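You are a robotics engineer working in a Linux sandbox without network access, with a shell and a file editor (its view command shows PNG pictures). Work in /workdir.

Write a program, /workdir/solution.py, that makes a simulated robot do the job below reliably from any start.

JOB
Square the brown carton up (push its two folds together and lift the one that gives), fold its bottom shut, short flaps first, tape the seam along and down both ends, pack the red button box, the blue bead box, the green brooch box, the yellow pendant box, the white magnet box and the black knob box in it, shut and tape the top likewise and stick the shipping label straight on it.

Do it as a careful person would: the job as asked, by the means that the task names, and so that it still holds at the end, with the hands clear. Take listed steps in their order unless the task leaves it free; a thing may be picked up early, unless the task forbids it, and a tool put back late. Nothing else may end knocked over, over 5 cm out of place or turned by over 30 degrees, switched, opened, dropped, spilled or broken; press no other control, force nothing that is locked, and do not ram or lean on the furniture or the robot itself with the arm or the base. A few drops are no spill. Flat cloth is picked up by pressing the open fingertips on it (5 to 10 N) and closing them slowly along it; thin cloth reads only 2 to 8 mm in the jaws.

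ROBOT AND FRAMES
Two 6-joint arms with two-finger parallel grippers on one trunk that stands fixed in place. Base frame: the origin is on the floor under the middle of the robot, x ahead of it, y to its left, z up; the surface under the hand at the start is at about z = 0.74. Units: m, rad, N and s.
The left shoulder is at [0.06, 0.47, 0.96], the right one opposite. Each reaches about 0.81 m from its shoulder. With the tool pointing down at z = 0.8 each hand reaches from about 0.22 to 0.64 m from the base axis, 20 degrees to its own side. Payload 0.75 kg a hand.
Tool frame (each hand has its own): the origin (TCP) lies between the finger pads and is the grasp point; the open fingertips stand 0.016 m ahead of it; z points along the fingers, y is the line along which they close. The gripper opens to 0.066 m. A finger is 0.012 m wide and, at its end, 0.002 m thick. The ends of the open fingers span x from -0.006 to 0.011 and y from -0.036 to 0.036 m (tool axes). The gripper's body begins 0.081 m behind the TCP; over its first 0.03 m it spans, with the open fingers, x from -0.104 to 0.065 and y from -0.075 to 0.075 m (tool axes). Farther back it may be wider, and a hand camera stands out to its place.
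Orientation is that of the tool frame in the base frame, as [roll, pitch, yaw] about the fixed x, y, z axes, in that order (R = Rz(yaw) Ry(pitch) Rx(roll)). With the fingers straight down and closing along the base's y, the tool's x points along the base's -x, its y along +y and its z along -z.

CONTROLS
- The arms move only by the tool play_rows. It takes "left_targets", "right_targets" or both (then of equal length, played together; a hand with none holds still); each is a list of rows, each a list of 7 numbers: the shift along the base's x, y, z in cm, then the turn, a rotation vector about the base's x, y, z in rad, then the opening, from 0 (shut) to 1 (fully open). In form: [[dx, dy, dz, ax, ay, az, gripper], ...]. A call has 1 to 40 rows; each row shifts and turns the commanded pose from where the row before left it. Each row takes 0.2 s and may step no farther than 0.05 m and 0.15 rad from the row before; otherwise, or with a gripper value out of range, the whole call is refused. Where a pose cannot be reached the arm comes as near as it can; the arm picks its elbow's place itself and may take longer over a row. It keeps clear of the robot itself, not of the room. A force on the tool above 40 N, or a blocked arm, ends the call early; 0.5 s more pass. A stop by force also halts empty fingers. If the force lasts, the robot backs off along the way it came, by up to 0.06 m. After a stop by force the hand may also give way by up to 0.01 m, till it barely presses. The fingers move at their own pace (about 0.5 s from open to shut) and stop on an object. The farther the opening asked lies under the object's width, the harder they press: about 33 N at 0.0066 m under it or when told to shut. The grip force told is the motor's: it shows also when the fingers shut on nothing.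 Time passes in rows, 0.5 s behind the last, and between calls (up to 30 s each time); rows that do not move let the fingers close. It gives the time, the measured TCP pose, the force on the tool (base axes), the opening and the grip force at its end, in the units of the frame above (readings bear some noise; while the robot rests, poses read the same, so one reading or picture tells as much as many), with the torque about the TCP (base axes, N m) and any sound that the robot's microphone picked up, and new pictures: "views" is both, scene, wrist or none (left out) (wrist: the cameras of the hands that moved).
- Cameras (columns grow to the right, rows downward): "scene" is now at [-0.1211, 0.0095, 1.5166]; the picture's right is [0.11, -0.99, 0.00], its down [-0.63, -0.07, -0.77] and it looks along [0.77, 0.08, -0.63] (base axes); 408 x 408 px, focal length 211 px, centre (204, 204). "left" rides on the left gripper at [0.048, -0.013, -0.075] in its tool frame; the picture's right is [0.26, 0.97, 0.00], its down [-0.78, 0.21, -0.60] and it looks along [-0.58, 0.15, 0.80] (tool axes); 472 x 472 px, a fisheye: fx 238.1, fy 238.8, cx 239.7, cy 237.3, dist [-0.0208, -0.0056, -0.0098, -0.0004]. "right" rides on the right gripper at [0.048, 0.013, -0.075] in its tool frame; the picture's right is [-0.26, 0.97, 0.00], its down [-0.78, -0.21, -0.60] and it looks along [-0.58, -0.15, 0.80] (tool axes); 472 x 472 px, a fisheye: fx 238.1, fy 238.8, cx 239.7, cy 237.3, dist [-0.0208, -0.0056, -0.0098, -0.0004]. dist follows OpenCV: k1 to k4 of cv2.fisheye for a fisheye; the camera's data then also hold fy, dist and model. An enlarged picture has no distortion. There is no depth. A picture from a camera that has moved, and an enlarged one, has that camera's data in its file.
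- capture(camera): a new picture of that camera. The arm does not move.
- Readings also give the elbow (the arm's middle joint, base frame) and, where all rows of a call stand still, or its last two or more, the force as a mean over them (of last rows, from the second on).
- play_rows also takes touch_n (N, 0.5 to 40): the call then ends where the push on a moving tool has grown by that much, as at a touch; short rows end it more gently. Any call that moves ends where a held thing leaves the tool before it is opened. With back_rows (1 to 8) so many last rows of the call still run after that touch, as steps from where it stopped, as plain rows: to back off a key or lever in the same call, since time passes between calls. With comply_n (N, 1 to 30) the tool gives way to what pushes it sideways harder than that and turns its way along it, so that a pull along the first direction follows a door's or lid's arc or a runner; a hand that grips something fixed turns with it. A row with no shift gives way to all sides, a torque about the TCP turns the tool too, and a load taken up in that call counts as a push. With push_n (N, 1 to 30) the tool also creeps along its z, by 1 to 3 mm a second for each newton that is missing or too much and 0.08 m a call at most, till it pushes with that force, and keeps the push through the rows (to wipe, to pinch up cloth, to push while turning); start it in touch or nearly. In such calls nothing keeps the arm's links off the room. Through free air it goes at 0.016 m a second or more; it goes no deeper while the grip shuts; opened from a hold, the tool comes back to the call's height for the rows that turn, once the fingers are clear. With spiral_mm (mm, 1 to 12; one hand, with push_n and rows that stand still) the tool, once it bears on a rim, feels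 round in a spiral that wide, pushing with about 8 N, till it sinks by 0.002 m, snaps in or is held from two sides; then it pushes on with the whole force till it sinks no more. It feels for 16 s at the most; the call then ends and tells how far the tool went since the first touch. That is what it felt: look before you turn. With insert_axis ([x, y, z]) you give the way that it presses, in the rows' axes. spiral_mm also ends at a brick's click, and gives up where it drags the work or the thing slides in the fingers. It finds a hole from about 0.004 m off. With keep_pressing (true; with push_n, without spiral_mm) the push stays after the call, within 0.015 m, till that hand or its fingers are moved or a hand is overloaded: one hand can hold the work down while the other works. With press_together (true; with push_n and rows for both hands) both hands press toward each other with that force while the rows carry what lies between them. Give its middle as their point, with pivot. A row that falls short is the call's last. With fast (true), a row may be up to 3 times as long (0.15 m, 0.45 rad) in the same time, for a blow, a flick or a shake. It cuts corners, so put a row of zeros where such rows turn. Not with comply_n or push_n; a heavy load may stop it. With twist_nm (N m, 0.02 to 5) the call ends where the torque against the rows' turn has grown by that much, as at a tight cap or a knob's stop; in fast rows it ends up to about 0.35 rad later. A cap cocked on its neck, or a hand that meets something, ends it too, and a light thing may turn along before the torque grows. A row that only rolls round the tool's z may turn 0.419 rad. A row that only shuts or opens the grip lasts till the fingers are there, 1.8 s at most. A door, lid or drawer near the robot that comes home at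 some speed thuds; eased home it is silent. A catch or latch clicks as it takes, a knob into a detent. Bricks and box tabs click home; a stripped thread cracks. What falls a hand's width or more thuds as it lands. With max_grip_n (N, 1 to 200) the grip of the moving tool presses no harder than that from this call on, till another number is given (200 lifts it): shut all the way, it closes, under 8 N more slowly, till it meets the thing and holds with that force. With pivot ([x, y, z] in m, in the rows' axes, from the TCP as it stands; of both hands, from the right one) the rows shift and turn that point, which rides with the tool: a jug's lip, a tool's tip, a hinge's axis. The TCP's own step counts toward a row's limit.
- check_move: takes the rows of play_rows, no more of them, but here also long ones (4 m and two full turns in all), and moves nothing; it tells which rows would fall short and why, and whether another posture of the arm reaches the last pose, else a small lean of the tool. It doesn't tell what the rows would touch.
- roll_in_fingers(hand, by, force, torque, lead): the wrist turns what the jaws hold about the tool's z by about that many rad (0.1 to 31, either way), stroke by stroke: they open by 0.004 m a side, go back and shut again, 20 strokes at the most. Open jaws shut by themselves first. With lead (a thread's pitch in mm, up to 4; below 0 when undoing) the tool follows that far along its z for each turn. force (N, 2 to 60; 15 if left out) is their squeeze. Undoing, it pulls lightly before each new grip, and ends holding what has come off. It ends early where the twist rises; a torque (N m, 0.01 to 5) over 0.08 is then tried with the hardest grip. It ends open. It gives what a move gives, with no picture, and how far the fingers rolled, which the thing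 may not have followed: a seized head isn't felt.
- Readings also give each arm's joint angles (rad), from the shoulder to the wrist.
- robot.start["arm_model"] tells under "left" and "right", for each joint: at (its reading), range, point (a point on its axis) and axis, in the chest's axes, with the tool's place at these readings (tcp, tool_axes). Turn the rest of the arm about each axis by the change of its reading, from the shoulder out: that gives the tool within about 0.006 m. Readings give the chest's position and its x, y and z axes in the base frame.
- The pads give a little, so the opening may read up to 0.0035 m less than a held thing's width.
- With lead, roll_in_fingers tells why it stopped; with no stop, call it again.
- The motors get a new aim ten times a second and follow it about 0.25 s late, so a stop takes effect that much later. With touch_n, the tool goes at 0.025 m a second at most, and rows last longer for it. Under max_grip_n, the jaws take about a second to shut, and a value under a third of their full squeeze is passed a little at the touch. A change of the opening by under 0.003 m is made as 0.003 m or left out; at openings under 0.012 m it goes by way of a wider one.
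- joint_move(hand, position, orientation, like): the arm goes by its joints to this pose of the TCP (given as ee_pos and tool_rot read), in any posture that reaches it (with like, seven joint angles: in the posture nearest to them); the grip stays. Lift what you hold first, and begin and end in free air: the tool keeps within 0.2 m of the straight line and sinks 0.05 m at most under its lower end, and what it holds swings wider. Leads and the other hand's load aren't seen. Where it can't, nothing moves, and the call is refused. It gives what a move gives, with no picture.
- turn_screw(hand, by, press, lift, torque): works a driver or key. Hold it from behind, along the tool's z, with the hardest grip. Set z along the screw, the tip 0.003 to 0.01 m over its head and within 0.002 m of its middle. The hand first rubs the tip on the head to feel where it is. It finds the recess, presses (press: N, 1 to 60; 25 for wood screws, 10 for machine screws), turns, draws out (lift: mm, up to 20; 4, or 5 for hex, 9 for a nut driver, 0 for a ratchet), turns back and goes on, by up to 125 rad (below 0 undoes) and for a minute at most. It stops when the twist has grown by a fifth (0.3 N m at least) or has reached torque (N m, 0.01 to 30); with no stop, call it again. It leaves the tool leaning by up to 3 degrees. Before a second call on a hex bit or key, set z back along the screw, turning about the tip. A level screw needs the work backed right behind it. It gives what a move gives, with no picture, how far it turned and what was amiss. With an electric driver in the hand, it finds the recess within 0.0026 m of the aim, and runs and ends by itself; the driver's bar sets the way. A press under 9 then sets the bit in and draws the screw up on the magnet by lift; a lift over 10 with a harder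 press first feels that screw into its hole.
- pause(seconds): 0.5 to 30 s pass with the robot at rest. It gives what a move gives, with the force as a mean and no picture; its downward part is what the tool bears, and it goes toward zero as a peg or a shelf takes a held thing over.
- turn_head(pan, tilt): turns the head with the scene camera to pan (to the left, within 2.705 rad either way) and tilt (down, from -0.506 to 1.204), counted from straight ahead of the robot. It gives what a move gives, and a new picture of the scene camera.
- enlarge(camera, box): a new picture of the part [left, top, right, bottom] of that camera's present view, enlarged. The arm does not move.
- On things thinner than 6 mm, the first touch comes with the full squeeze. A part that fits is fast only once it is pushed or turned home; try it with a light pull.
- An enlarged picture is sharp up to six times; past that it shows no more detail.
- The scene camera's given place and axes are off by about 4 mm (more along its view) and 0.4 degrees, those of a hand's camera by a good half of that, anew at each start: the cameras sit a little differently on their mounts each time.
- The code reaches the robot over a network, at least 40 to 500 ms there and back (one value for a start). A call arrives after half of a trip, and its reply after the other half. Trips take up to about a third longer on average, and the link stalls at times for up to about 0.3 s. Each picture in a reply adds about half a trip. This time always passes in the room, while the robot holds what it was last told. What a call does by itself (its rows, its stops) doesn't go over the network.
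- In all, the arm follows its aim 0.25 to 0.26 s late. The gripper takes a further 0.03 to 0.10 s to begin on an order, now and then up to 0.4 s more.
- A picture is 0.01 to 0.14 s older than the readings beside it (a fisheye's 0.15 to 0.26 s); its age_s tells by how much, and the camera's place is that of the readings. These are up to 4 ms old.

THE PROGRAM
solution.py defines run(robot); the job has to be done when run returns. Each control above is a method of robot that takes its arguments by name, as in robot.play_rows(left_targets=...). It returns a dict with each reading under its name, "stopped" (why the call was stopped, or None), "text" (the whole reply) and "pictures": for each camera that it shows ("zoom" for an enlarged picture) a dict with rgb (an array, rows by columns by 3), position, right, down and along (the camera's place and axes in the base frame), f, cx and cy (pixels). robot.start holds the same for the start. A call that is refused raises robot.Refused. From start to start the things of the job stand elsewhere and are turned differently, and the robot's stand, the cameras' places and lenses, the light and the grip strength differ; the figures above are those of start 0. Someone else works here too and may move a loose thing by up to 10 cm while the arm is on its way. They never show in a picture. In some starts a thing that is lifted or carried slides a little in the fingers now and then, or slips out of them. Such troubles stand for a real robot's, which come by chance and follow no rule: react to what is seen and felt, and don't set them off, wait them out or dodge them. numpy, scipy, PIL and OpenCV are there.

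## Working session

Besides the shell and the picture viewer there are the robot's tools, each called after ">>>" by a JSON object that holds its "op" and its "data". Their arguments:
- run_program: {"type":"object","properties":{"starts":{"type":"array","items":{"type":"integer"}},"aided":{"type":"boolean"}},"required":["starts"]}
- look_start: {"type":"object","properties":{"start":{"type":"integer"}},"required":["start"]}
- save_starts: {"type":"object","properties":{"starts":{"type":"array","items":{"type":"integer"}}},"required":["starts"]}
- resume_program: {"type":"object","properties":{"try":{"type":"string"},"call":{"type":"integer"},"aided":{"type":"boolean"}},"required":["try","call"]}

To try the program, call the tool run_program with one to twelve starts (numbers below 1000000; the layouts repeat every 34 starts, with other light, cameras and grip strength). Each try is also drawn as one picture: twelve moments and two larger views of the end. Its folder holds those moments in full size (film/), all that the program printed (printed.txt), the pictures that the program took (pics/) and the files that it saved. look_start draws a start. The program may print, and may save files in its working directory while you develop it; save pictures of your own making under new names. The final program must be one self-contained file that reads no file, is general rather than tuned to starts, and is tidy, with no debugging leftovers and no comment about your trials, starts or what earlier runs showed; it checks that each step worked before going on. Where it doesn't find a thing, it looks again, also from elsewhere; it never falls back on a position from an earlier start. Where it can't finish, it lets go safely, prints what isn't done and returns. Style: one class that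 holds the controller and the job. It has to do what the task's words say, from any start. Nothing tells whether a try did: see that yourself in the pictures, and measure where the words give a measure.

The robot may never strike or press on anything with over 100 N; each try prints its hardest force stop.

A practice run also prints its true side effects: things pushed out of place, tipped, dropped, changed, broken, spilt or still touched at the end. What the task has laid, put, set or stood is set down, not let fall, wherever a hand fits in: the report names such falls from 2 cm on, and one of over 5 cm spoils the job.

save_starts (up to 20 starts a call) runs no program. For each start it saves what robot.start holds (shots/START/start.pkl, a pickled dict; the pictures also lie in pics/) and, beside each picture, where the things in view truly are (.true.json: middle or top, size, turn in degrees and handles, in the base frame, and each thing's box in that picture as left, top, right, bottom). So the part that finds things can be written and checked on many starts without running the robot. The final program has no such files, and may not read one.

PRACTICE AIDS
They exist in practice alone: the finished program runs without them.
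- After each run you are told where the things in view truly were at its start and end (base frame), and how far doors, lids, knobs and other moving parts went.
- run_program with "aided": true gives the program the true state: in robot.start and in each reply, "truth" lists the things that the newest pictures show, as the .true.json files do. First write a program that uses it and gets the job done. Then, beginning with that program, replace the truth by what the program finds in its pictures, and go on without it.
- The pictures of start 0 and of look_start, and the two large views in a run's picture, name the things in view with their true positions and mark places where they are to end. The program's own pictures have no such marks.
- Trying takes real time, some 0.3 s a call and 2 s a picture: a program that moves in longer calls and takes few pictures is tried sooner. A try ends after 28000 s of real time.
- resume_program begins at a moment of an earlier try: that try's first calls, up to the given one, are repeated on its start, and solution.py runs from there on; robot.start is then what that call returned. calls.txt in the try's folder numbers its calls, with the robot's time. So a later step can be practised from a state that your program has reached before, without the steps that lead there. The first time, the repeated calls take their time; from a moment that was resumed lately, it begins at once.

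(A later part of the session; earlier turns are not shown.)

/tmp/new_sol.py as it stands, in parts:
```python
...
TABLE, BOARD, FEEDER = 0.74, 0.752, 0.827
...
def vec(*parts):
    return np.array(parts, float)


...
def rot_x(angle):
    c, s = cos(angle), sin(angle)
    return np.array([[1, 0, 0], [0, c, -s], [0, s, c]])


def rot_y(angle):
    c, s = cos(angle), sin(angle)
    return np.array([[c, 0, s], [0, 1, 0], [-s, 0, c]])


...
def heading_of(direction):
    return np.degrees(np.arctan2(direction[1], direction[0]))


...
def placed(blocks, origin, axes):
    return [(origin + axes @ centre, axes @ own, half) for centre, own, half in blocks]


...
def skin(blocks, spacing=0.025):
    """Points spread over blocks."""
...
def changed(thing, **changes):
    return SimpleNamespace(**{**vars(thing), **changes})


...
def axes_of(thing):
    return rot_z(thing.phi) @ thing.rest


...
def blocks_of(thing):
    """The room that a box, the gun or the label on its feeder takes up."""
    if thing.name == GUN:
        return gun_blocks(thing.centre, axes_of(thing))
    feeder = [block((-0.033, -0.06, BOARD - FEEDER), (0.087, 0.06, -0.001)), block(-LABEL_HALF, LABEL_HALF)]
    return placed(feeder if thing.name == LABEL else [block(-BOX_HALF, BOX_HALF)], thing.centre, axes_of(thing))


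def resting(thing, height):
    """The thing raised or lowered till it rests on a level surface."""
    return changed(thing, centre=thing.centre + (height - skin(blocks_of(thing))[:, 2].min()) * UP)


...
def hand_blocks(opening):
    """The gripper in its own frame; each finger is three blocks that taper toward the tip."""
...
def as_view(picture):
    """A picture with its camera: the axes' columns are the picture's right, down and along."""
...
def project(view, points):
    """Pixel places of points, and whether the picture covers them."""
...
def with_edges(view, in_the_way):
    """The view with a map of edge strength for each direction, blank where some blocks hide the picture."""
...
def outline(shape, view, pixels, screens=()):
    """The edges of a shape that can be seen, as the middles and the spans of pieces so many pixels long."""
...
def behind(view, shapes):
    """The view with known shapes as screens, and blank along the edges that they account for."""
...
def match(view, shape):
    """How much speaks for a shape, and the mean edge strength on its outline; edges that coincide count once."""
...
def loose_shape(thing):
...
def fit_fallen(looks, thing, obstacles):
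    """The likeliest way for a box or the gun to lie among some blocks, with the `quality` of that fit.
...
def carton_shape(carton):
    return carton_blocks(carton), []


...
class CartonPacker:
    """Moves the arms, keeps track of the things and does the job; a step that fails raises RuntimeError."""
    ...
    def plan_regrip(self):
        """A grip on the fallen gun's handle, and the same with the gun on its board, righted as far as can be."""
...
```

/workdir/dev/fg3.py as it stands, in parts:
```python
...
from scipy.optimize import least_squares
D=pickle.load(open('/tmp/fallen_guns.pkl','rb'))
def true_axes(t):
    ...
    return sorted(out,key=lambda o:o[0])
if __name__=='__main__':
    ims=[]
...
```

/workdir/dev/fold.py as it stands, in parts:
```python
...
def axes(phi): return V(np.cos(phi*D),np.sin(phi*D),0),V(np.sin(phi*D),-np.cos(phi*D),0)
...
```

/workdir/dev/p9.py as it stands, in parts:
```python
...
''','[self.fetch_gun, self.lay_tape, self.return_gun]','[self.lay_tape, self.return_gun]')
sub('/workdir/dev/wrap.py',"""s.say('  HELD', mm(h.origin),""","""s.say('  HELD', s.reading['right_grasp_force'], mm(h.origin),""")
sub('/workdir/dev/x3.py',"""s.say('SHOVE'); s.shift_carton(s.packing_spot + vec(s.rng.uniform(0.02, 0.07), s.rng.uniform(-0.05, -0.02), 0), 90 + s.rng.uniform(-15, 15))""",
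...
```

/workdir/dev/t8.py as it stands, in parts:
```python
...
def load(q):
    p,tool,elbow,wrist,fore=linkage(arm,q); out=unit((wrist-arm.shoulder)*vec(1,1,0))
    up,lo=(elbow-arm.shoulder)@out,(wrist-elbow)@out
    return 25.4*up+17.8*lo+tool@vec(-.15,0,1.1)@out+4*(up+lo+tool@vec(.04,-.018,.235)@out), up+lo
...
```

```bash
cd /workdir && cat > dev/fg4.py <<'E'
import sys,pickle,time
sys.path.insert(0,'/tmp')
from new_sol import *
D=pickle.load(open('/tmp/fallen_guns.pkl','rb'))
CAM=np.c_[[-0.26,0.97,0],[-0.78,-0.21,-0.60],[-0.58,-0.15,0.80]]
def handmask(v):
    R=v.axes@np.linalg.inv(CAM); return placed(hand_blocks(1), v.position-R@vec(.048,.013,-.075), R)
def looks_of(d):
    known=[carton_shape(d['carton'])]+[loose_shape(b) for b in d['boxes']]
    L=[]
    for v,w in zip(d['views'],d['where']):
        v=changed(v,rgb=cv2.imdecode(v.rgb,1))
        L.append((behind(with_edges(v,handmask(v) if v.fisheye is not None else []),known),*w))
    return L
def draw(v,f):
    im=v.rgb[...,::-1].copy()
    p,ins=project(v,outline(loose_shape(f),v,4)[0])
    for q in p[ins].round().astype(int).tolist(): cv2.circle(im,q,1,(0,255,0),-1)
    return cv2.resize(im,(330,330))
if __name__=='__main__':
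    ims=[]
    for i in map(int,sys.argv[1:]):
        d=D[i]; L=looks_of(d); t0=time.time(); f=fit_fallen(L,d['prior'],d['others']); t=d['truth']
        print(i,len(L),'err',((f.centre-t['centre'])*1000).round(),'up',axes_of(f)[2].round(2),'yaw',round(heading_of(axes_of(f)[:,0])),t['yaw'],t['tilt'],'q',round(f.quality),'was',round(d['found'].quality),[round(match(l[0],loose_shape(f))[0]) for l in L],round(time.time()-t0))
        ims+=[draw(l[0],f) for l in L[:3]]
    ims+=[ims[0]*0]*(-len(ims)%3)
    cv2.imwrite('v.png',np.vstack([np.hstack(ims[i:i+3]) for i in range(0,len(ims),3)]))
E
python3 dev/fg4.py 0 2 9 11 18
```

```text
0 3 err [  9. -47.  28.] up [ 0.53 -0.85 -0.02] yaw 155 146.0 137 q 5 was 5 [9, -4, 0] 50
2 7 err [ 98. 288.   7.] up [ 0.37 -0.92  0.09] yaw -28 146.0 137 q -5 was 0 [-3, -3, -2, 3, 3, 0, 0] 89
9 3 err [2. 5. 1.] up [ 0.03  0.03 -1.  ] yaw -127 -128.0 176 q 102 was 11 [46, 19, 36] 34
11 3 err [0. 1. 0.] up [-0.02  0.    1.  ] yaw 0 0.0 0 q 171 was 172 [54, 63, 54] 35
18 3 err [-3. -3.  1.] up [-0.03  0.    1.  ] yaw 10 11.0 0 q 179 was 184 [56, 58, 65] 34
```

```bash
cd /workdir && cat > dev/fg5.py <<'E'
import sys,json,glob
sys.path.insert(0,'/workdir/dev')
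from fg4 import *
import new_sol
def load(n):
    p=glob.glob(f'/workdir/runs/111_start263/pics/{n}_*.png')[0]
    return as_view({**json.load(open(p[:-3]+'json')),'rgb':cv2.imread(p)[...,::-1]})
if __name__=='__main__':
    new_sol.ways_to_lie=lambda th:[resting(changed(th,rest=rot_y(p)@rot_x(r),phi=phi),(TABLE+BOARD)/2) for r,p in ((180,0),(-150,-8),(-130,-12),(150,0),(130,0)) for phi in range(0,360,90)]
    ims=[]
    for n in (210,252,293,412):
        v=with_edges(load(n),[]); f=fit_fallen([(v,vec(.6,-.22,BOARD),.12)],changed(D[0]['prior']),D[0]['others'][:1])
        A=axes_of(f); print(n,f.centre.round(3),Rotation.from_matrix(A).as_euler('xyz',degrees=True).round(),round(f.quality),'low',skin(blocks_of(f))[:,2].min().round(3))
        im=v.rgb[...,::-1].copy(); im=cv2.resize(im,None,fx=3,fy=3,interpolation=cv2.INTER_CUBIC)
        p,_=project(v,outline(loose_shape(f),v,3)[0])
        for q in (3*p+1).round().astype(int).tolist(): cv2.circle(im,q,1,(0,255,0),-1)
        c=(3*project(v,f.centre)[0]).astype(int); c=np.clip(c,270,1224-270); ims.append(im[c[1]-200:c[1]+200,c[0]-270:c[0]+270])
    cv2.imwrite('v.png',np.vstack([np.hstack(ims[:2]),np.hstack(ims[2:])]))
E
python3 dev/fg5.py
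```

```text
210 [ 0.685 -0.211  0.769] [178.  -2. 165.] 27 low 0.739
252 [ 0.68  -0.283  0.765] [177.  -2. 141.] 24 low 0.735
293 [ 0.656 -0.335  0.769] [-179.    0.  112.] 26 low 0.739
412 [ 0.625 -0.368  0.775] [-179.    0.   87.] 33 low 0.745
```

View /workdir/v.png

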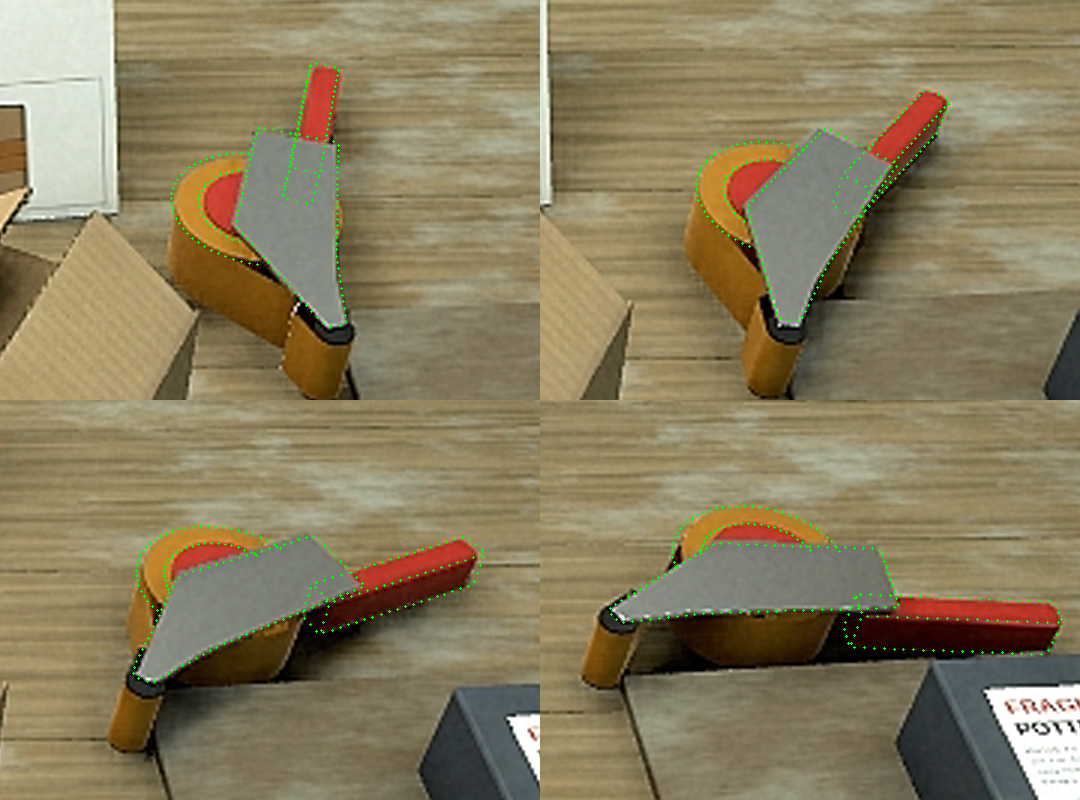

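```bash
cd /workdir && cat dev/x3.py; grep -n "def same_place" -A4 src/*.py; grep -n "def fitness" -A16 src/*.py; grep -n "def obstacles" -A10 src/*.py; sed -n 845,909p src/f_job.py; grep -n "def gun_as_gripped" -A22 src/f_job.py; grep -n "^ROOM" -A5 src/a_base.py; grep -n "self.room" src/*.py
```

```text
class Slip(Own):
    """injects drops: BOXDROPS boxes, and the gun in each taping with the chances GUNDROP"""
    def survey(s):
        super().survey(); s.rng = np.random.default_rng(int(s.gun.centre[0] * 1e7) + SEED); s.arm_drops()
    def spread_flaps(s):
        super().spread_flaps()
        if s.rng.random() < SHOVE:
            s.say('SHOVE')
            with suppress(RuntimeError): s.shift_carton(s.packing_spot + vec(s.rng.uniform(0.03, 0.1), s.rng.uniform(-0.05, -0.0), 0), 90 + s.rng.uniform(-15, 15))
    def arm_drops(s):
        s.plan = {n: s.rng.uniform(1, 27) for n in s.rng.choice(list(BOXES), BOXDROPS, replace=False)}
        s.plan.update({st: s.rng.uniform(1, GUNROWS) for st, p in zip((INVERTED, UPRIGHT), GUNDROP) if s.rng.random() < p})
    def play(s, paths, touching=(), **k):
        h, key = (LEFT, s.held_box.name) if s.held_box else (RIGHT, s.carton.stance) if s.held_gun else (None, None)
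        if h in paths and key in getattr(s, 'plan', {}) and not (h == RIGHT and touching):
            if s.plan[key] < len(paths[h]):
                n = int(s.plan.pop(key)) + 1; q = paths[h][n - 1][0]; s.say('SLIP', key, caller(), n, len(paths[h]))
                Own.play(s, {h: paths[h][:n] + [(q, .95 if h == LEFT else .55)] * 4 + [(q, 0)] * 4}, SIDE, max_grip_n=200)
                raise RuntimeError('the held thing left the tool')
            s.plan[key] -= len(paths[h])
        super().play(paths, touching, **k)
SHOVE = globals().get('SHOVE', 0); SEED = globals().get('SEED', 0); GUNROWS = globals().get('GUNROWS', 70)
src/a_base.py:190:def same_place(thing, before):
src/a_base.py-191-    return norm(thing.centre - before.centre) < 0.012 and abs(wrap(thing.phi - before.phi, 90)) < 6
src/a_base.py-192-
src/a_base.py-193-
src/a_base.py-194-def carton_blocks(carton):
src/d_ctl.py:199:    def fitness(self, hand, waypoint, obstacles, room=0.006):
src/d_ctl.py-200-        """1 for a waypoint that the arm reaches at ease with so much room round the gripper; down to 0."""
src/d_ctl.py-201-        position, axes, opening = waypoint
src/d_ctl.py-202-        ease = self.ease_at(hand, position, axes)
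src/d_ctl.py-203-        return ease and np.clip(gap_between(placed(hand_blocks(opening), position, axes), obstacles) / room, 0, ease)
src/d_ctl.py-204-
src/d_ctl.py-205-    def step_aside(self, *hands):
src/d_ctl.py-206-        """Take hands to the sides of the carton, out of the way of the view on it."""
src/d_ctl.py-207-        self.wait_at({hand: (vec(0.38, 0.02 + 0.27 * SIDE[hand], 1.02), aim(-60 * SIDE[hand], 20), None)
src/d_ctl.py-208-                      for hand in hands})
src/d_ctl.py-209-
src/d_ctl.py-210-    def park(self, *hands):
src/d_ctl.py-211-        """Take hands off the table, out of the way of the view on all of it."""
src/d_ctl.py-212-        self.wait_at({hand: (vec(0.22, 0.56 * SIDE[hand], 1.03), aim(20 * SIDE[hand], 0), None) for hand in hands})
src/d_ctl.py-213-
src/d_ctl.py-214-    def wait_at(self, places):
src/d_ctl.py-215-        if self.held_gun and RIGHT in places:
--
src/f_job.py:335:        def fitness(option):
src/f_job.py-336-            return min(0.8, *(self.fitness(RIGHT, fingers(*option, t, back), self.obstacles(but=self.gun), 0.01)
src/f_job.py-337-                              for t, back in product(np.linspace(0, 1, 4), (0, 0.05))))
src/f_job.py-338-
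src/f_job.py-339-        tools = [aim(0, lean, flip) for lean, flip in product((20, 45, -5), (180, 0))]
src/f_job.py-340-        grip = max(product((0.02, 0.04, 0.06, 0.08, 0.1), tools), key=fitness)
src/f_job.py-341-        if fitness(grip) <= 0:
src/f_job.py-342-            raise RuntimeError('the hand cannot get at the tape gun')
src/f_job.py-343-        self.travel(right=fingers(*grip, 0, 0.05))
src/f_job.py-344-        self.arrive(right=fingers(*grip, 0), step=0.012)
src/f_job.py-345-        self.grip(RIGHT, 0)
src/f_job.py-346-        self.push(right=fingers(*grip, 1, opening=0), step=0.006)
src/f_job.py-347-        self.gun = changed(goal)
src/f_job.py-348-        self.withdraw(RIGHT, 0.8, 0.05)
src/f_job.py-349-
src/f_job.py-350-    def put_gun_away(self, leeway=1):
src/f_job.py-351-        if self.held_gun:
src/d_ctl.py:139:    def obstacles(self, but=None):
src/d_ctl.py-140-        return sum(map(blocks_of, self.things(but)), self.room + (carton_blocks(self.carton) if self.carton else []))
src/d_ctl.py-141-
src/d_ctl.py-142-    def room_at(self, postures, obstacles):
src/d_ctl.py-143-        """How far the arms named are from the things and from the other arm at these joint angles."""
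src/d_ctl.py-144-        bodies = {hand: arm_blocks(arm, postures.get(hand, arm.q), arm.opening, arm.load)
src/d_ctl.py-145-                  for hand, arm in self.arms.items()}
src/d_ctl.py-146-        return min(clearance(skin(bodies[hand]), obstacles + bodies[RIGHT if hand == LEFT else LEFT])
src/d_ctl.py-147-                   for hand in postures)
src/d_ctl.py-148-
src/d_ctl.py-149-    def joint_line(self, stops):
            with suppress(RuntimeError):
                self.push(**{hand: (*self.pose(hand), None)})
            if self.width(hand) < 0.015 and (self.held_box if hand == LEFT else self.held_gun):
                self.note_loss(hand)
            with suppress(RuntimeError):
                if not arm.load:
                    self.grip(hand, min(1, self.width(hand) / FULL_OPENING + 0.3))
            for shift in (0.09 * self.way_out(hand), 0.08 * arm.laden * self.inward(hand)):
                with suppress(RuntimeError):
                    self.move(**{hand: (arm.position + shift, None, None)}, step=0.015)
        for hand in SIDE:
            with suppress(RuntimeError):
                self.step_aside(hand)

    def note_loss(self, hand):
        if hand == LEFT:
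            self.held_box.lost_at = self.pose(hand)[0]
            self.held_box, self.arms[hand].load = None, []
        else:
            self.gun.lost_at = self.pose(hand)[0]
            self.note_held_gun(None)

    def attempt(self, action, tries=7):
        """Do an action; after a mishap free the hands, see how the carton stands now and try again."""
        for tries_left in reversed(range(tries)):
            before = self.carton
            try:
                return action()
            except RuntimeError:
                self.free_hands()
                if not tries_left:
                    raise
            if before:
                self.seek_carton(self.carton, before)

    def steps(self):
        """Each part of the job with its actions."""
        taping = [self.lay_tape, self.put_gun_away]
        return [('find the things', [self.calibrate, self.survey]),
                ('square the carton up', [self.square_up]),
                ('fold the bottom shut', [self.stand_up, self.shut_end]),
                ('tape the bottom', taping),
                ('turn the carton over', [self.lay_on_side, self.set_upright, self.spread_flaps]),
                ('pack all the boxes', [self.pack_box] * len(BOXES)),
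                ('fold the top shut', [self.shut_end]),
                ('tape the top', taping),
                ('stick the label on', [self.fetch_label, self.lay_label, self.dab_label])]

    def put_things_back(self):
        if self.held_gun:
            self.return_gun()
        if self.held_box:
            self.put_box_back()

    def do_job(self):
        steps = self.steps()
        try:
            while steps:
                for action in steps[0][1]:
                    self.attempt(action)
                del steps[0]
        except (RuntimeError, self.robot.Refused) as error:
            print(f'Stopped: {error}. Not done: {"; ".join(name for name, _ in steps)}.')
            with suppress(RuntimeError, self.robot.Refused):
                self.attempt(self.put_things_back)
311:    def gun_as_gripped(self):
312-        """The jaws turn a gun that lies in line with the forearm, where the wrist would be at its end stop."""
313-        grip = self.gun.centre + axes_of(self.gun) @ GUN_GRIP
314-        turn = np.clip(wrap(heading_of(grip - self.arms[RIGHT].shoulder) - 15 - self.gun.phi), -20, 0)
315-        return placed_thing(changed(self.gun, centre=self.gun.centre - grip), grip, turn)
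316-
317-    def gun_handle(self, back=0.0):
318-        gun = self.gun_as_gripped()
319-        grip = gun.centre + axes_of(gun) @ GUN_GRIP
320-        tool = max((axes_of(gun) @ aim(0, lean, 180) for lean in (GUN_LEAN[self.carton.stance], 20)),
321-                   key=lambda axes: min(0.4, self.ease_at(RIGHT, grip, axes)))
322-        return grip - back * tool[:, 2], tool, 0.7
323-
324-    def room_at_handle(self):
325-        grip, tool, opening = self.gun_handle()
326-        return gap_between(placed(hand_blocks(opening), grip, tool), blocks_of(self.label)) > 0.005
327-
328-    def slide_gun(self, goal):
329-        """Take the gun farther back on its handle, clear of the label's feeder, and slide it to a goal."""
330-        def fingers(behind, tool, t, back=0.0, opening=0.6):
331-            axes = rot_z(self.gun.phi + t * wrap(goal.phi - self.gun.phi))
332-            centre = self.gun.centre + t * (goal.centre + 0.003 * UP - self.gun.centre)
333-            return centre + axes @ (GUN_GRIP - vec(behind, 0, 0) - back * tool[:, 2]), axes @ tool, opening
170:ROOM = [block((0.25, -0.9, 0.6), (1.0, 0.9, TABLE)), block((-0.2, -0.7, 0.6), (0.18, 0.7, 0.83))]
171-
172-
173-def changed(thing, **changes):
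174-    return SimpleNamespace(**{**vars(thing), **changes})
175-
src/d_ctl.py:18:        self.room, self.boxes, self.packed = ROOM, [], []
src/d_ctl.py:140:        return sum(map(blocks_of, self.things(but)), self.room + (carton_blocks(self.carton) if self.carton else []))
src/d_ctl.py:168:        wanted = 0.9 * min(0.025, self.room_at(first, obstacles), self.room_at(final, obstacles))
src/d_ctl.py:176:                rooms = np.minimum([self.room_at(stop, obstacles) for stop in route], 0.025)
src/e_look.py:122:        self.room = ROOM + [leaflet]
src/f_job.py:361:            self.approach(self.gun, RIGHT, lambda: self.gun_handle(0.07 if self.room_at_handle() else 0.11))
src/f_job.py:362:            if self.room_at_handle():
```

```bash
cd /workdir && grep -n "^def aim" -A6 src/a_base.py; grep -n "^def hand_blocks" -A10 src/a_base.py; sed -n 243,247p src/a_base.py; grep -n "def ease_at" -A8 src/d_ctl.py; cat > dev/fg6.py <<'E'
import sys,pickle,time
sys.path.insert(0,'/tmp')
from new_sol import *
np.set_printoptions(precision=2,suppress=True)
def packer(run='109_start214',k=6):
    s=CartonPacker.__new__(CartonPacker); vars(s).update(pickle.load(open(f'/workdir/runs/{run}/state{k}.pkl','rb')))
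    s.carton=changed(s.carton,centre=s.spot,phi=151); s.gun_home=changed(s.gun); return s
if __name__=='__main__':
    s=packer(); h=s.gun_home; print(h.centre,s.spot)
    cases=[(.685,-.211,165,180),(.68,-.283,141,180),(.656,-.335,112,180),(.625,-.33,87,180)]+[(x,y,p,r) for (x,y),r,p in product(((.42,-.25),(.58,-.2)),(180,90,-90),(0,60,120,180,240,300))]
    for x,y,phi,r in cases:
        rest={180:rot_x(180),90:rot_y(-7)@rot_x(90),-90:rot_y(-21)@rot_x(-90)}[r]
        s.gun=resting(changed(h,centre=vec(x,y,0),phi=phi,rest=rest),.746); t=time.time(); p=s.plan_regrip()
        print(x,y,phi,r,'->',p and (p[0][1][:,2],p[1][1][:,2],round(p[2].phi-h.phi),round(np.degrees(np.arctan2(p[2].rest[2,1],p[2].rest[2,2])))),round(time.time()-t,1))
E
python3 dev/fg6.py; grep -l "PLAN" runs/*/log.txt | xargs grep -h -c PLAN | tr '\n' ' '; grep "PLAN" runs/*/log.txt | cut -c1-170
```

```text
105:def aim(heading, lean, roll=0):
106-    """Axes of a tool whose fingers lean from straight down toward a heading."""
107-    return rot_z(heading) @ rot_y(180 - lean) @ rot_z(roll)
108-
109-
110-def tip(point, axes, opening):
111-    """Waypoint that puts the middle of the fingertips at a point."""
306:def hand_blocks(opening):
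307-    """The gripper in its own frame; each finger is three blocks that taper toward the tip."""
308-    gap = FULL_OPENING / 2 * opening
309-    fingers = [block((-wide, s * gap, back), (wide, s * (gap + thick), front))
310-               for s in (1, -1)
311-               for wide, thick, back, front in ((0.008, 0.006, -0.006, 0.016), (0.017, 0.014, -0.03, -0.006),
312-                                                (0.027, 0.024, -0.075, -0.03))]
313-    return HAND_BLOCKS + fingers
314-
315-
316-def arm_blocks(arm, q, opening, load=()):
HAND_BLOCKS = [block((-0.028, -0.078, -0.1), (0.028, 0.078, -0.075)),
               block((0.028, -0.025, -0.095), (0.065, 0.025, -0.07)),
               block((-0.118, -0.026, -0.14), (-0.065, 0.026, -0.093)),
               block((-0.065, -0.015, -0.14), (0, 0.015, -0.11)),
               block((-0.03, -0.03, -0.2), (0.03, 0.03, -0.1))]
192:    def ease_at(self, hand, position, axes):
193-        """1 for a pose well away from the joints' ends, full stretch and a straight wrist; down to 0."""
194-        q = inverse(self.arms[hand], position, axes)
195-        if not in_range(q):
196-            return 0
197-        return min(1, q[4] / 0.35, (q[2] - 0.5) / 0.3, *(q - JOINT_LOW) / 0.15, *(JOINT_HIGH - q) / 0.15)
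198-
199-    def fitness(self, hand, waypoint, obstacles, room=0.006):
200-        """1 for a waypoint that the arm reaches at ease with so much room round the gripper; down to 0."""
[ 0.44 -0.27  0.78] [ 0.39 -0.01  0.  ]
0.685 -0.211 165 180 -> None 0.0
0.68 -0.283 141 180 -> None 0.0
0.656 -0.335 112 180 -> None 0.0
0.625 -0.33 87 180 -> (array([ 0.01,  0.26, -0.97]), array([ 0.71, -0.66, -0.25]), 30, 105) 0.0
0.42 -0.25 0 180 -> (array([ 0.26, -0.  , -0.97]), array([ 0.71, -0.66, -0.25]), 30, 105) 0.1
0.42 -0.25 60 180 -> (array([ 0.13,  0.22, -0.97]), array([ 0.71, -0.66, -0.25]), 30, 105) 0.0
0.42 -0.25 120 180 -> (array([ 0.04, -0.08, -1.  ]), array([ 0.43, -0.87, -0.26]), 30, 105) 0.0
0.42 -0.25 180 180 -> (array([-0.26,  0.  , -0.97]), array([ 0.71, -0.66, -0.25]), 30, 105) 0.0
0.42 -0.25 240 180 -> (array([-0.13, -0.22, -0.97]), array([ 0.71, -0.66, -0.25]), 30, 105) 0.0
0.42 -0.25 300 180 -> (array([-0.04,  0.08, -1.  ]), array([-0.11,  0.96, -0.26]), 0, -105) 0.0
0.42 -0.25 0 90 -> (array([ 0.67, -0.  , -0.74]), array([ 0.59, -0.66, -0.47]), 0, 35) 0.0
0.42 -0.25 60 90 -> (array([ 0.02,  0.03, -1.  ]), array([ 0.35, -0.74, -0.57]), 30, 35) 0.0
0.42 -0.25 120 90 -> (array([-0.02,  0.03, -1.  ]), array([ 0.35, -0.74, -0.57]), 30, 35) 0.0
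0.42 -0.25 180 90 -> (array([-0.37,  0.  , -0.93]), array([ 0.28, -0.79, -0.55]), 0, 35) 0.0
0.42 -0.25 240 90 -> (array([-0.02, -0.03, -1.  ]), array([ 0.35, -0.74, -0.57]), 30, 35) 0.0
0.42 -0.25 300 90 -> (array([ 0.02, -0.03, -1.  ]), array([ 0.35, -0.74, -0.57]), 30, 35) 0.0
0.42 -0.25 0 -90 -> (array([ 0.83,  0.  , -0.56]), array([ 0.56,  0.68, -0.47]), 0, -35) 0.0
0.42 -0.25 60 -90 -> (array([-0.03, -0.06, -1.  ]), array([-0.42, -0.24, -0.88]), 0, -105) 0.0
0.42 -0.25 120 -90 -> (array([ 0.03, -0.06, -1.  ]), array([-0.42, -0.24, -0.88]), 0, -105) 0.0
0.42 -0.25 180 -90 -> (array([-0.59,  0.  , -0.81]), array([ 0.24,  0.8 , -0.55]), 0, -35) 0.0
0.42 -0.25 240 -90 -> (array([ 0.03,  0.06, -1.  ]), array([-0.42, -0.24, -0.88]), 0, -105) 0.0
0.42 -0.25 300 -90 -> (array([-0.03,  0.06, -1.  ]), array([-0.42, -0.24, -0.88]), 0, -105) 0.0
0.58 -0.2 0 180 -> (array([ 0.26, -0.  , -0.97]), array([ 0.71, -0.66, -0.25]), 30, 105) 0.0
0.58 -0.2 60 180 -> (array([ 0.13,  0.22, -0.97]), array([ 0.71, -0.66, -0.25]), 30, 105) 0.0
0.58 -0.2 120 180 -> (array([ 0.21, -0.37, -0.91]), array([ 0.05,  0.97, -0.23]), -30, -105) 0.0
0.58 -0.2 180 180 -> (array([ 0.42,  0.  , -0.91]), array([ 0.82, -0.53, -0.23]), -150, -105) 0.0
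0.58 -0.2 240 180 -> None 0.0
0.58 -0.2 300 180 -> None 0.0
0.58 -0.2 0 90 -> (array([ 0.37, -0.  , -0.93]), array([ 0.28, -0.79, -0.55]), 0, 35) 0.0
0.58 -0.2 60 90 -> (array([ 0.19,  0.32, -0.93]), array([ 0.63, -0.54, -0.55]), 30, 35) 0.0
0.58 -0.2 120 90 -> None 0.0
0.58 -0.2 180 90 -> None 0.0
0.58 -0.2 240 90 -> None 0.0
0.58 -0.2 300 90 -> (array([ 0.02, -0.03, -1.  ]), array([ 0.35, -0.74, -0.57]), 30, 35) 0.0
0.58 -0.2 0 -90 -> (array([ 0.28,  0.  , -0.96]), array([-0.08, -0.26, -0.96]), 0, -105) 0.1
0.58 -0.2 60 -90 -> (array([ 0.14,  0.24, -0.96]), array([-0.08, -0.26, -0.96]), 0, -105) 0.1
0.58 -0.2 120 -90 -> None 0.0
0.58 -0.2 180 -90 -> None 0.0
0.58 -0.2 240 -90 -> None 0.0
0.58 -0.2 300 -90 -> None 0.0
2 2 runs/087_start51/log.txt:t949   PLAN [ 440 -200  781] [ 0.36 -0.17 -0.92] -> [-0.42 -0.25 -0.88] 2 [ 0.  -1.  -0.3]
runs/087_start51/log.txt:t949   PLAN [ 440 -200  781] [ 0.36 -0.17 -0.92] -> [-0.42 -0.25 -0.88] 2 [ 0.  -1.  -0.3]
runs/100_start54/log.txt:t1076   PLAN [ 460 -436  783] [ 0.57  0.01 -0.82] -> [ 0.57 -0.02 -0.82] -2 [0. 0. 1.]
runs/100_start54/log.txt:t1076   PLAN [ 460 -436  783] [ 0.57  0.01 -0.82] -> [ 0.57 -0.02 -0.82] -2 [0. 0. 1.]
```

```bash
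cd /workdir && sed -n 138,172p runs/111_start263/calls.txt | tr '\n' ';'; echo; grep -h "STOP.*held thing left" runs/{08,09,10}*/log.txt | grep right | sed 's/stopped in//; s/(right hand).*//' | sort -k3 | head -40; grep -n -A16 "HELD" runs/109_start222/log.txt | sed -n 4,20p | cut -c1-170
```

```text
138 303.3 s play_rows;139 308.4 s play_rows;140 311.3 s play_rows;141 313.5 s play_rows;142 313.7 s enlarge;143 319.6 s play_rows;144 320.8 s pause;145 321.0 s capture;146 322.8 s play_rows;147 324.5 s play_rows;148 326.2 s play_rows;149 332.9 s play_rows;150 334.1 s pause;151 334.4 s capture;152 340.4 s play_rows;153 340.6 s enlarge;154 342.5 s pause;155 342.7 s capture;156 349.4 s play_rows;157 350.4 s play_rows;158 352.9 s play_rows;159 356.0 s play_rows;160 357.1 s play_rows;161 358.4 s play_rows;162 360.4 s play_rows;163 361.3 s play_rows;164 362.2 s play_rows;165 363.6 s play_rows;166 365.7 s play_rows;167 366.6 s play_rows;168 369.2 s play_rows;169 371.7 s play_rows;170 372.0 s enlarge;171 386.0 s play_rows;172 386.2 s enlarge;
t766 STOP fetch_gun:1463/travel  row 8 
t768 STOP fetch_gun:1489/travel  row 6 
t1040 STOP fetch_gun:1508/travel  row 8 
t285 STOP fetch_gun:1516/travel  row 12 
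t798 STOP fetch_gun:1516/travel  row 7 
t1004 STOP fetch_gun:1517/travel  row 10 
t294 STOP fetch_gun:1517/travel  row 5 
t300 STOP fetch_gun:1549/travel  row 5 
t422 STOP fetch_gun:1549/travel  row 5 
t827 STOP fetch_gun:1555/travel  row 6 
t424 STOP lay_tape:1369/move  row 9 
111:t318   HELD 33.1 [ 39 -17  12] beta 30.5
112-t324 hold_top:1684/travel l[ 319   33 1009] e[-1  1  0] F[-4  8 -2]
113-t325 hold_top:1685/arrive l[319  31 990] e[-1 -1  1] F[ 0 -2  4]
114-t328 hold_top:1686/push l[322  29 934] e[ 3 -3 16] F[-3  0 18]
115-t330 lay_tape:1706/move r[ 545  -77 1033] e[ 0  0 -2] F[ 2  0 -1] w21.8 roller[-135    0  -62] q5 0.58
116-t331 lay_tape:1707/move r[ 542  -74 1049] e[0 1 3] F[ 0 -1 -9] w21.8 roller[-127    1  -46] q5 0.62
117-t333 press_on_wall:1670/roll r[ 532  -73 1046] e[ 9 -9  1] F[14  2 -4] w22.4 roller[-110   -3  -47] q5 0.63 heard: rip
118-t334 press_on_wall:1670/roll r[ 533  -74 1045] e[ 10 -10   0] F[-4 -8 -6] w22.6 roller[-108   -3  -47] q5 0.64
119-t335 lay_tape:1710/roll r[ 532  -75 1057] e[  9 -10   0] F[ 3 -1 -9] w22.6 roller[-108   -4  -34] q5 0.66 heard: rip
120-t338 lay_tape:1712/roll r[ 525  -67 1114] e[ 1 -2  3] F[-1  0 -9] w21.8 roller[-91   0  25] q5 0.77 heard: rip
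121-t339 lay_tape:1713/move r[ 531  -68 1106] e[ 0  1 -2] F[-10  -5  -7] w21.8 roller[-96   1  17] q5 0.78
122-t344 lay_tape:1715/roll r[ 463  -42 1089] e[ 1 -4 22] F[9 3 5] w22.9 roller[-10   0   5] q5 0.57 heard: rip, rip, rip, rip
123-t348 let_go_of_top:1689/move l[ 441  148 1016] e[ 0  1 -2] F[-8  4 -2]
124-t349 hold_top:1684/travel l[ 466   32 1006] e[-1  0  0] F[-12   8  -4] w0.0
125-t350 hold_top:1685/arrive l[467  31 987] e[ 0 -1  1] F[3 0 3] w0.0
126-t353 hold_top:1686/push l[468  27 932] e[ 2 -5 17] F[ 8 -5 17] w0.0
127-t357 lay_tape:1720/roll r[ 363   11 1097] e[ 2 -4 23] F[7 4 5] w22.9 roller[82  1  6] q5 0.32 heard: rip, rip, rip
```

```bash
cd /workdir && cmp solution.py /tmp/final_110.py && echo same && wc -l solution.py && ls runs | tail -15 && cat dev/fin.py && cat mk.sh
```

```text
same
2096 solution.py
110_start257
110_start32
110_start33
111_start258
111_start259
111_start260
111_start261
111_start262
111_start263
111_start264
111_start265
111_start266
111_start267
111_start268
111_start269
import sys,glob,cv2,numpy as np,os
rows=[]
for run in sorted(glob.glob(f'/workdir/runs/{sys.argv[1]}*'),key=lambda r:int(r.split('start')[-1])):
    P=sorted(glob.glob(run+'/pics/*.png'),key=lambda p:int(os.path.basename(p).split('_')[0]))
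    n=lambda p:int(os.path.basename(p).split('_')[0])
    Z=[p for p in P if 'zoom' in p]; L=[p for p in P if 'left' in p and n(p)>120]
    if not L: L=[Z[-1]]
    pick=[[z for z in Z if n(z)<n(L[0])][-5], ([z for z in Z if n(z)>n(L[-1])]+Z[-1:]*2)[1], Z[-1]]
    im=np.hstack([cv2.resize(cv2.imread(p)[c:-c,c:-c],(220,220),interpolation=cv2.INTER_AREA) for p,c in zip(pick,(60,70,5))])
    cv2.putText(im,run.split('start')[-1],(4,16),0,.6,(255,255,255),2); rows.append(im)
if len(rows)%2: rows.append(rows[0]*0)
cv2.imwrite('/workdir/v.png',np.vstack([np.hstack(rows[i:i+2]) for i in range(0,len(rows),2)]))
#!/bin/bash
# ./mk.sh "LAST=3; RESUME='066_start4'; FIRST=2"   -> dev build ; ./mk.sh final -> real program
cd /workdir
if [ "$1" = final ]; then cat src/*.py > solution.py; else cat src/*.py dev/wrap.py > solution.py; echo "$1" >> solution.py; shift; for f in "$@"; do cat $f >> solution.py; done; fi
python3 -m py_compile solution.py
```

```bash
cd /workdir && python3 dev/fin.py 111; for r in runs/111*; do echo "== $r $(wc -l < $r/calls.txt)"; cat $r/printed.txt | tail -5; done
```

```text
== runs/111_start258 787
== runs/111_start259 462
== runs/111_start260 586
== runs/111_start261 521
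== runs/111_start262 550
== runs/111_start263 391
Stopped: the tape gun has slipped out and cannot be found. Not done: tape the bottom; turn the carton over; pack all the boxes; fold the top shut; tape the top; stick the label on.
== runs/111_start264 521
== runs/111_start265 480
== runs/111_start266 490
== runs/111_start267 461
== runs/111_start268 483
== runs/111_start269 541
```

View /workdir/v.png

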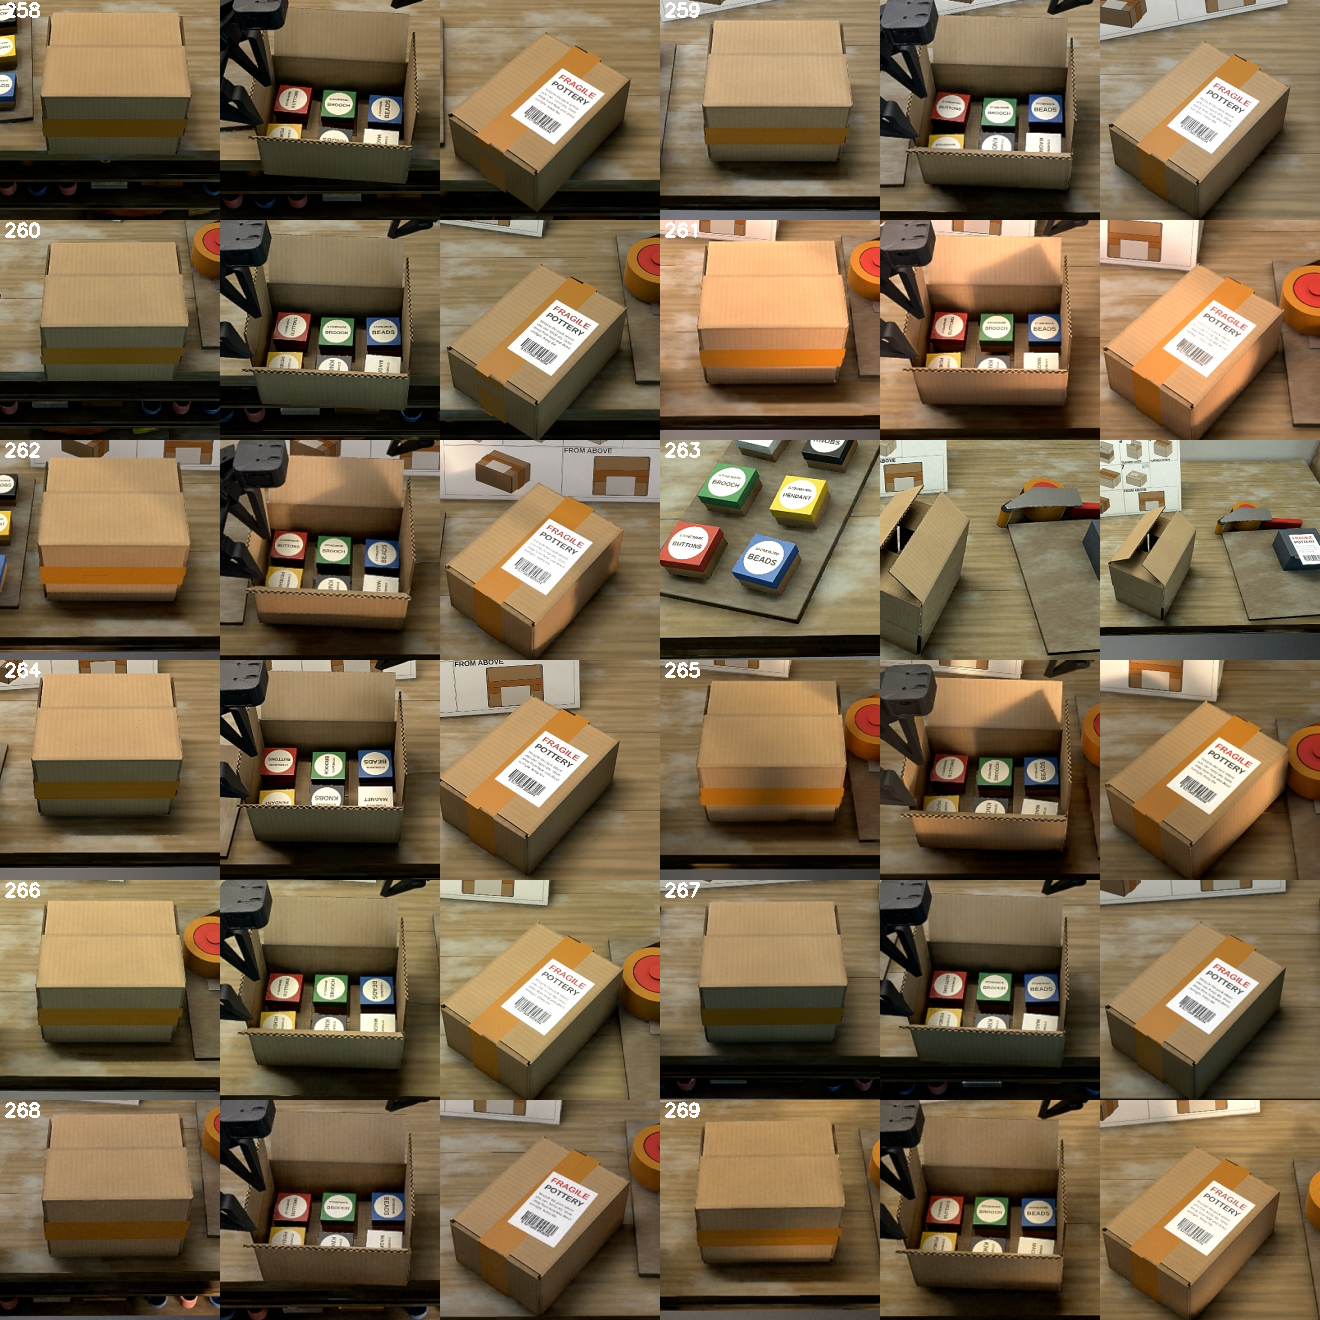

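```bash
cd /workdir && cat dev/allz.py; python3 dev/allz.py 111_start258 0 800 110; ls runs/111_start258; ls runs/111_start258/pics | wc -l
```

```text
import sys,glob,cv2,numpy as np,os
run='/workdir/runs/'+sys.argv[1]; lo=int(sys.argv[2]); hi=int(sys.argv[3]); S=int(sys.argv[4]) if len(sys.argv)>4 else 130
n=lambda p:int(os.path.basename(p).split('_')[0])
P=[p for p in sorted(glob.glob(run+'/pics/*.png'),key=n) if lo<=n(p)<=hi]
C=1320//S
ims=[]
for p in P:
    im=cv2.resize(cv2.imread(p),(S,S),interpolation=cv2.INTER_AREA); cv2.putText(im,str(n(p)),(2,13),0,.45,(255,255,255),2); ims.append(im)
ims+= [ims[0]*0]*(-len(ims)%C)
cv2.imwrite('/workdir/v.png',np.vstack([np.hstack(ims[i:i+C]) for i in range(0,len(ims),C)]))
calls.txt
film
film.png
pics
printed.txt
solution.py
286
```

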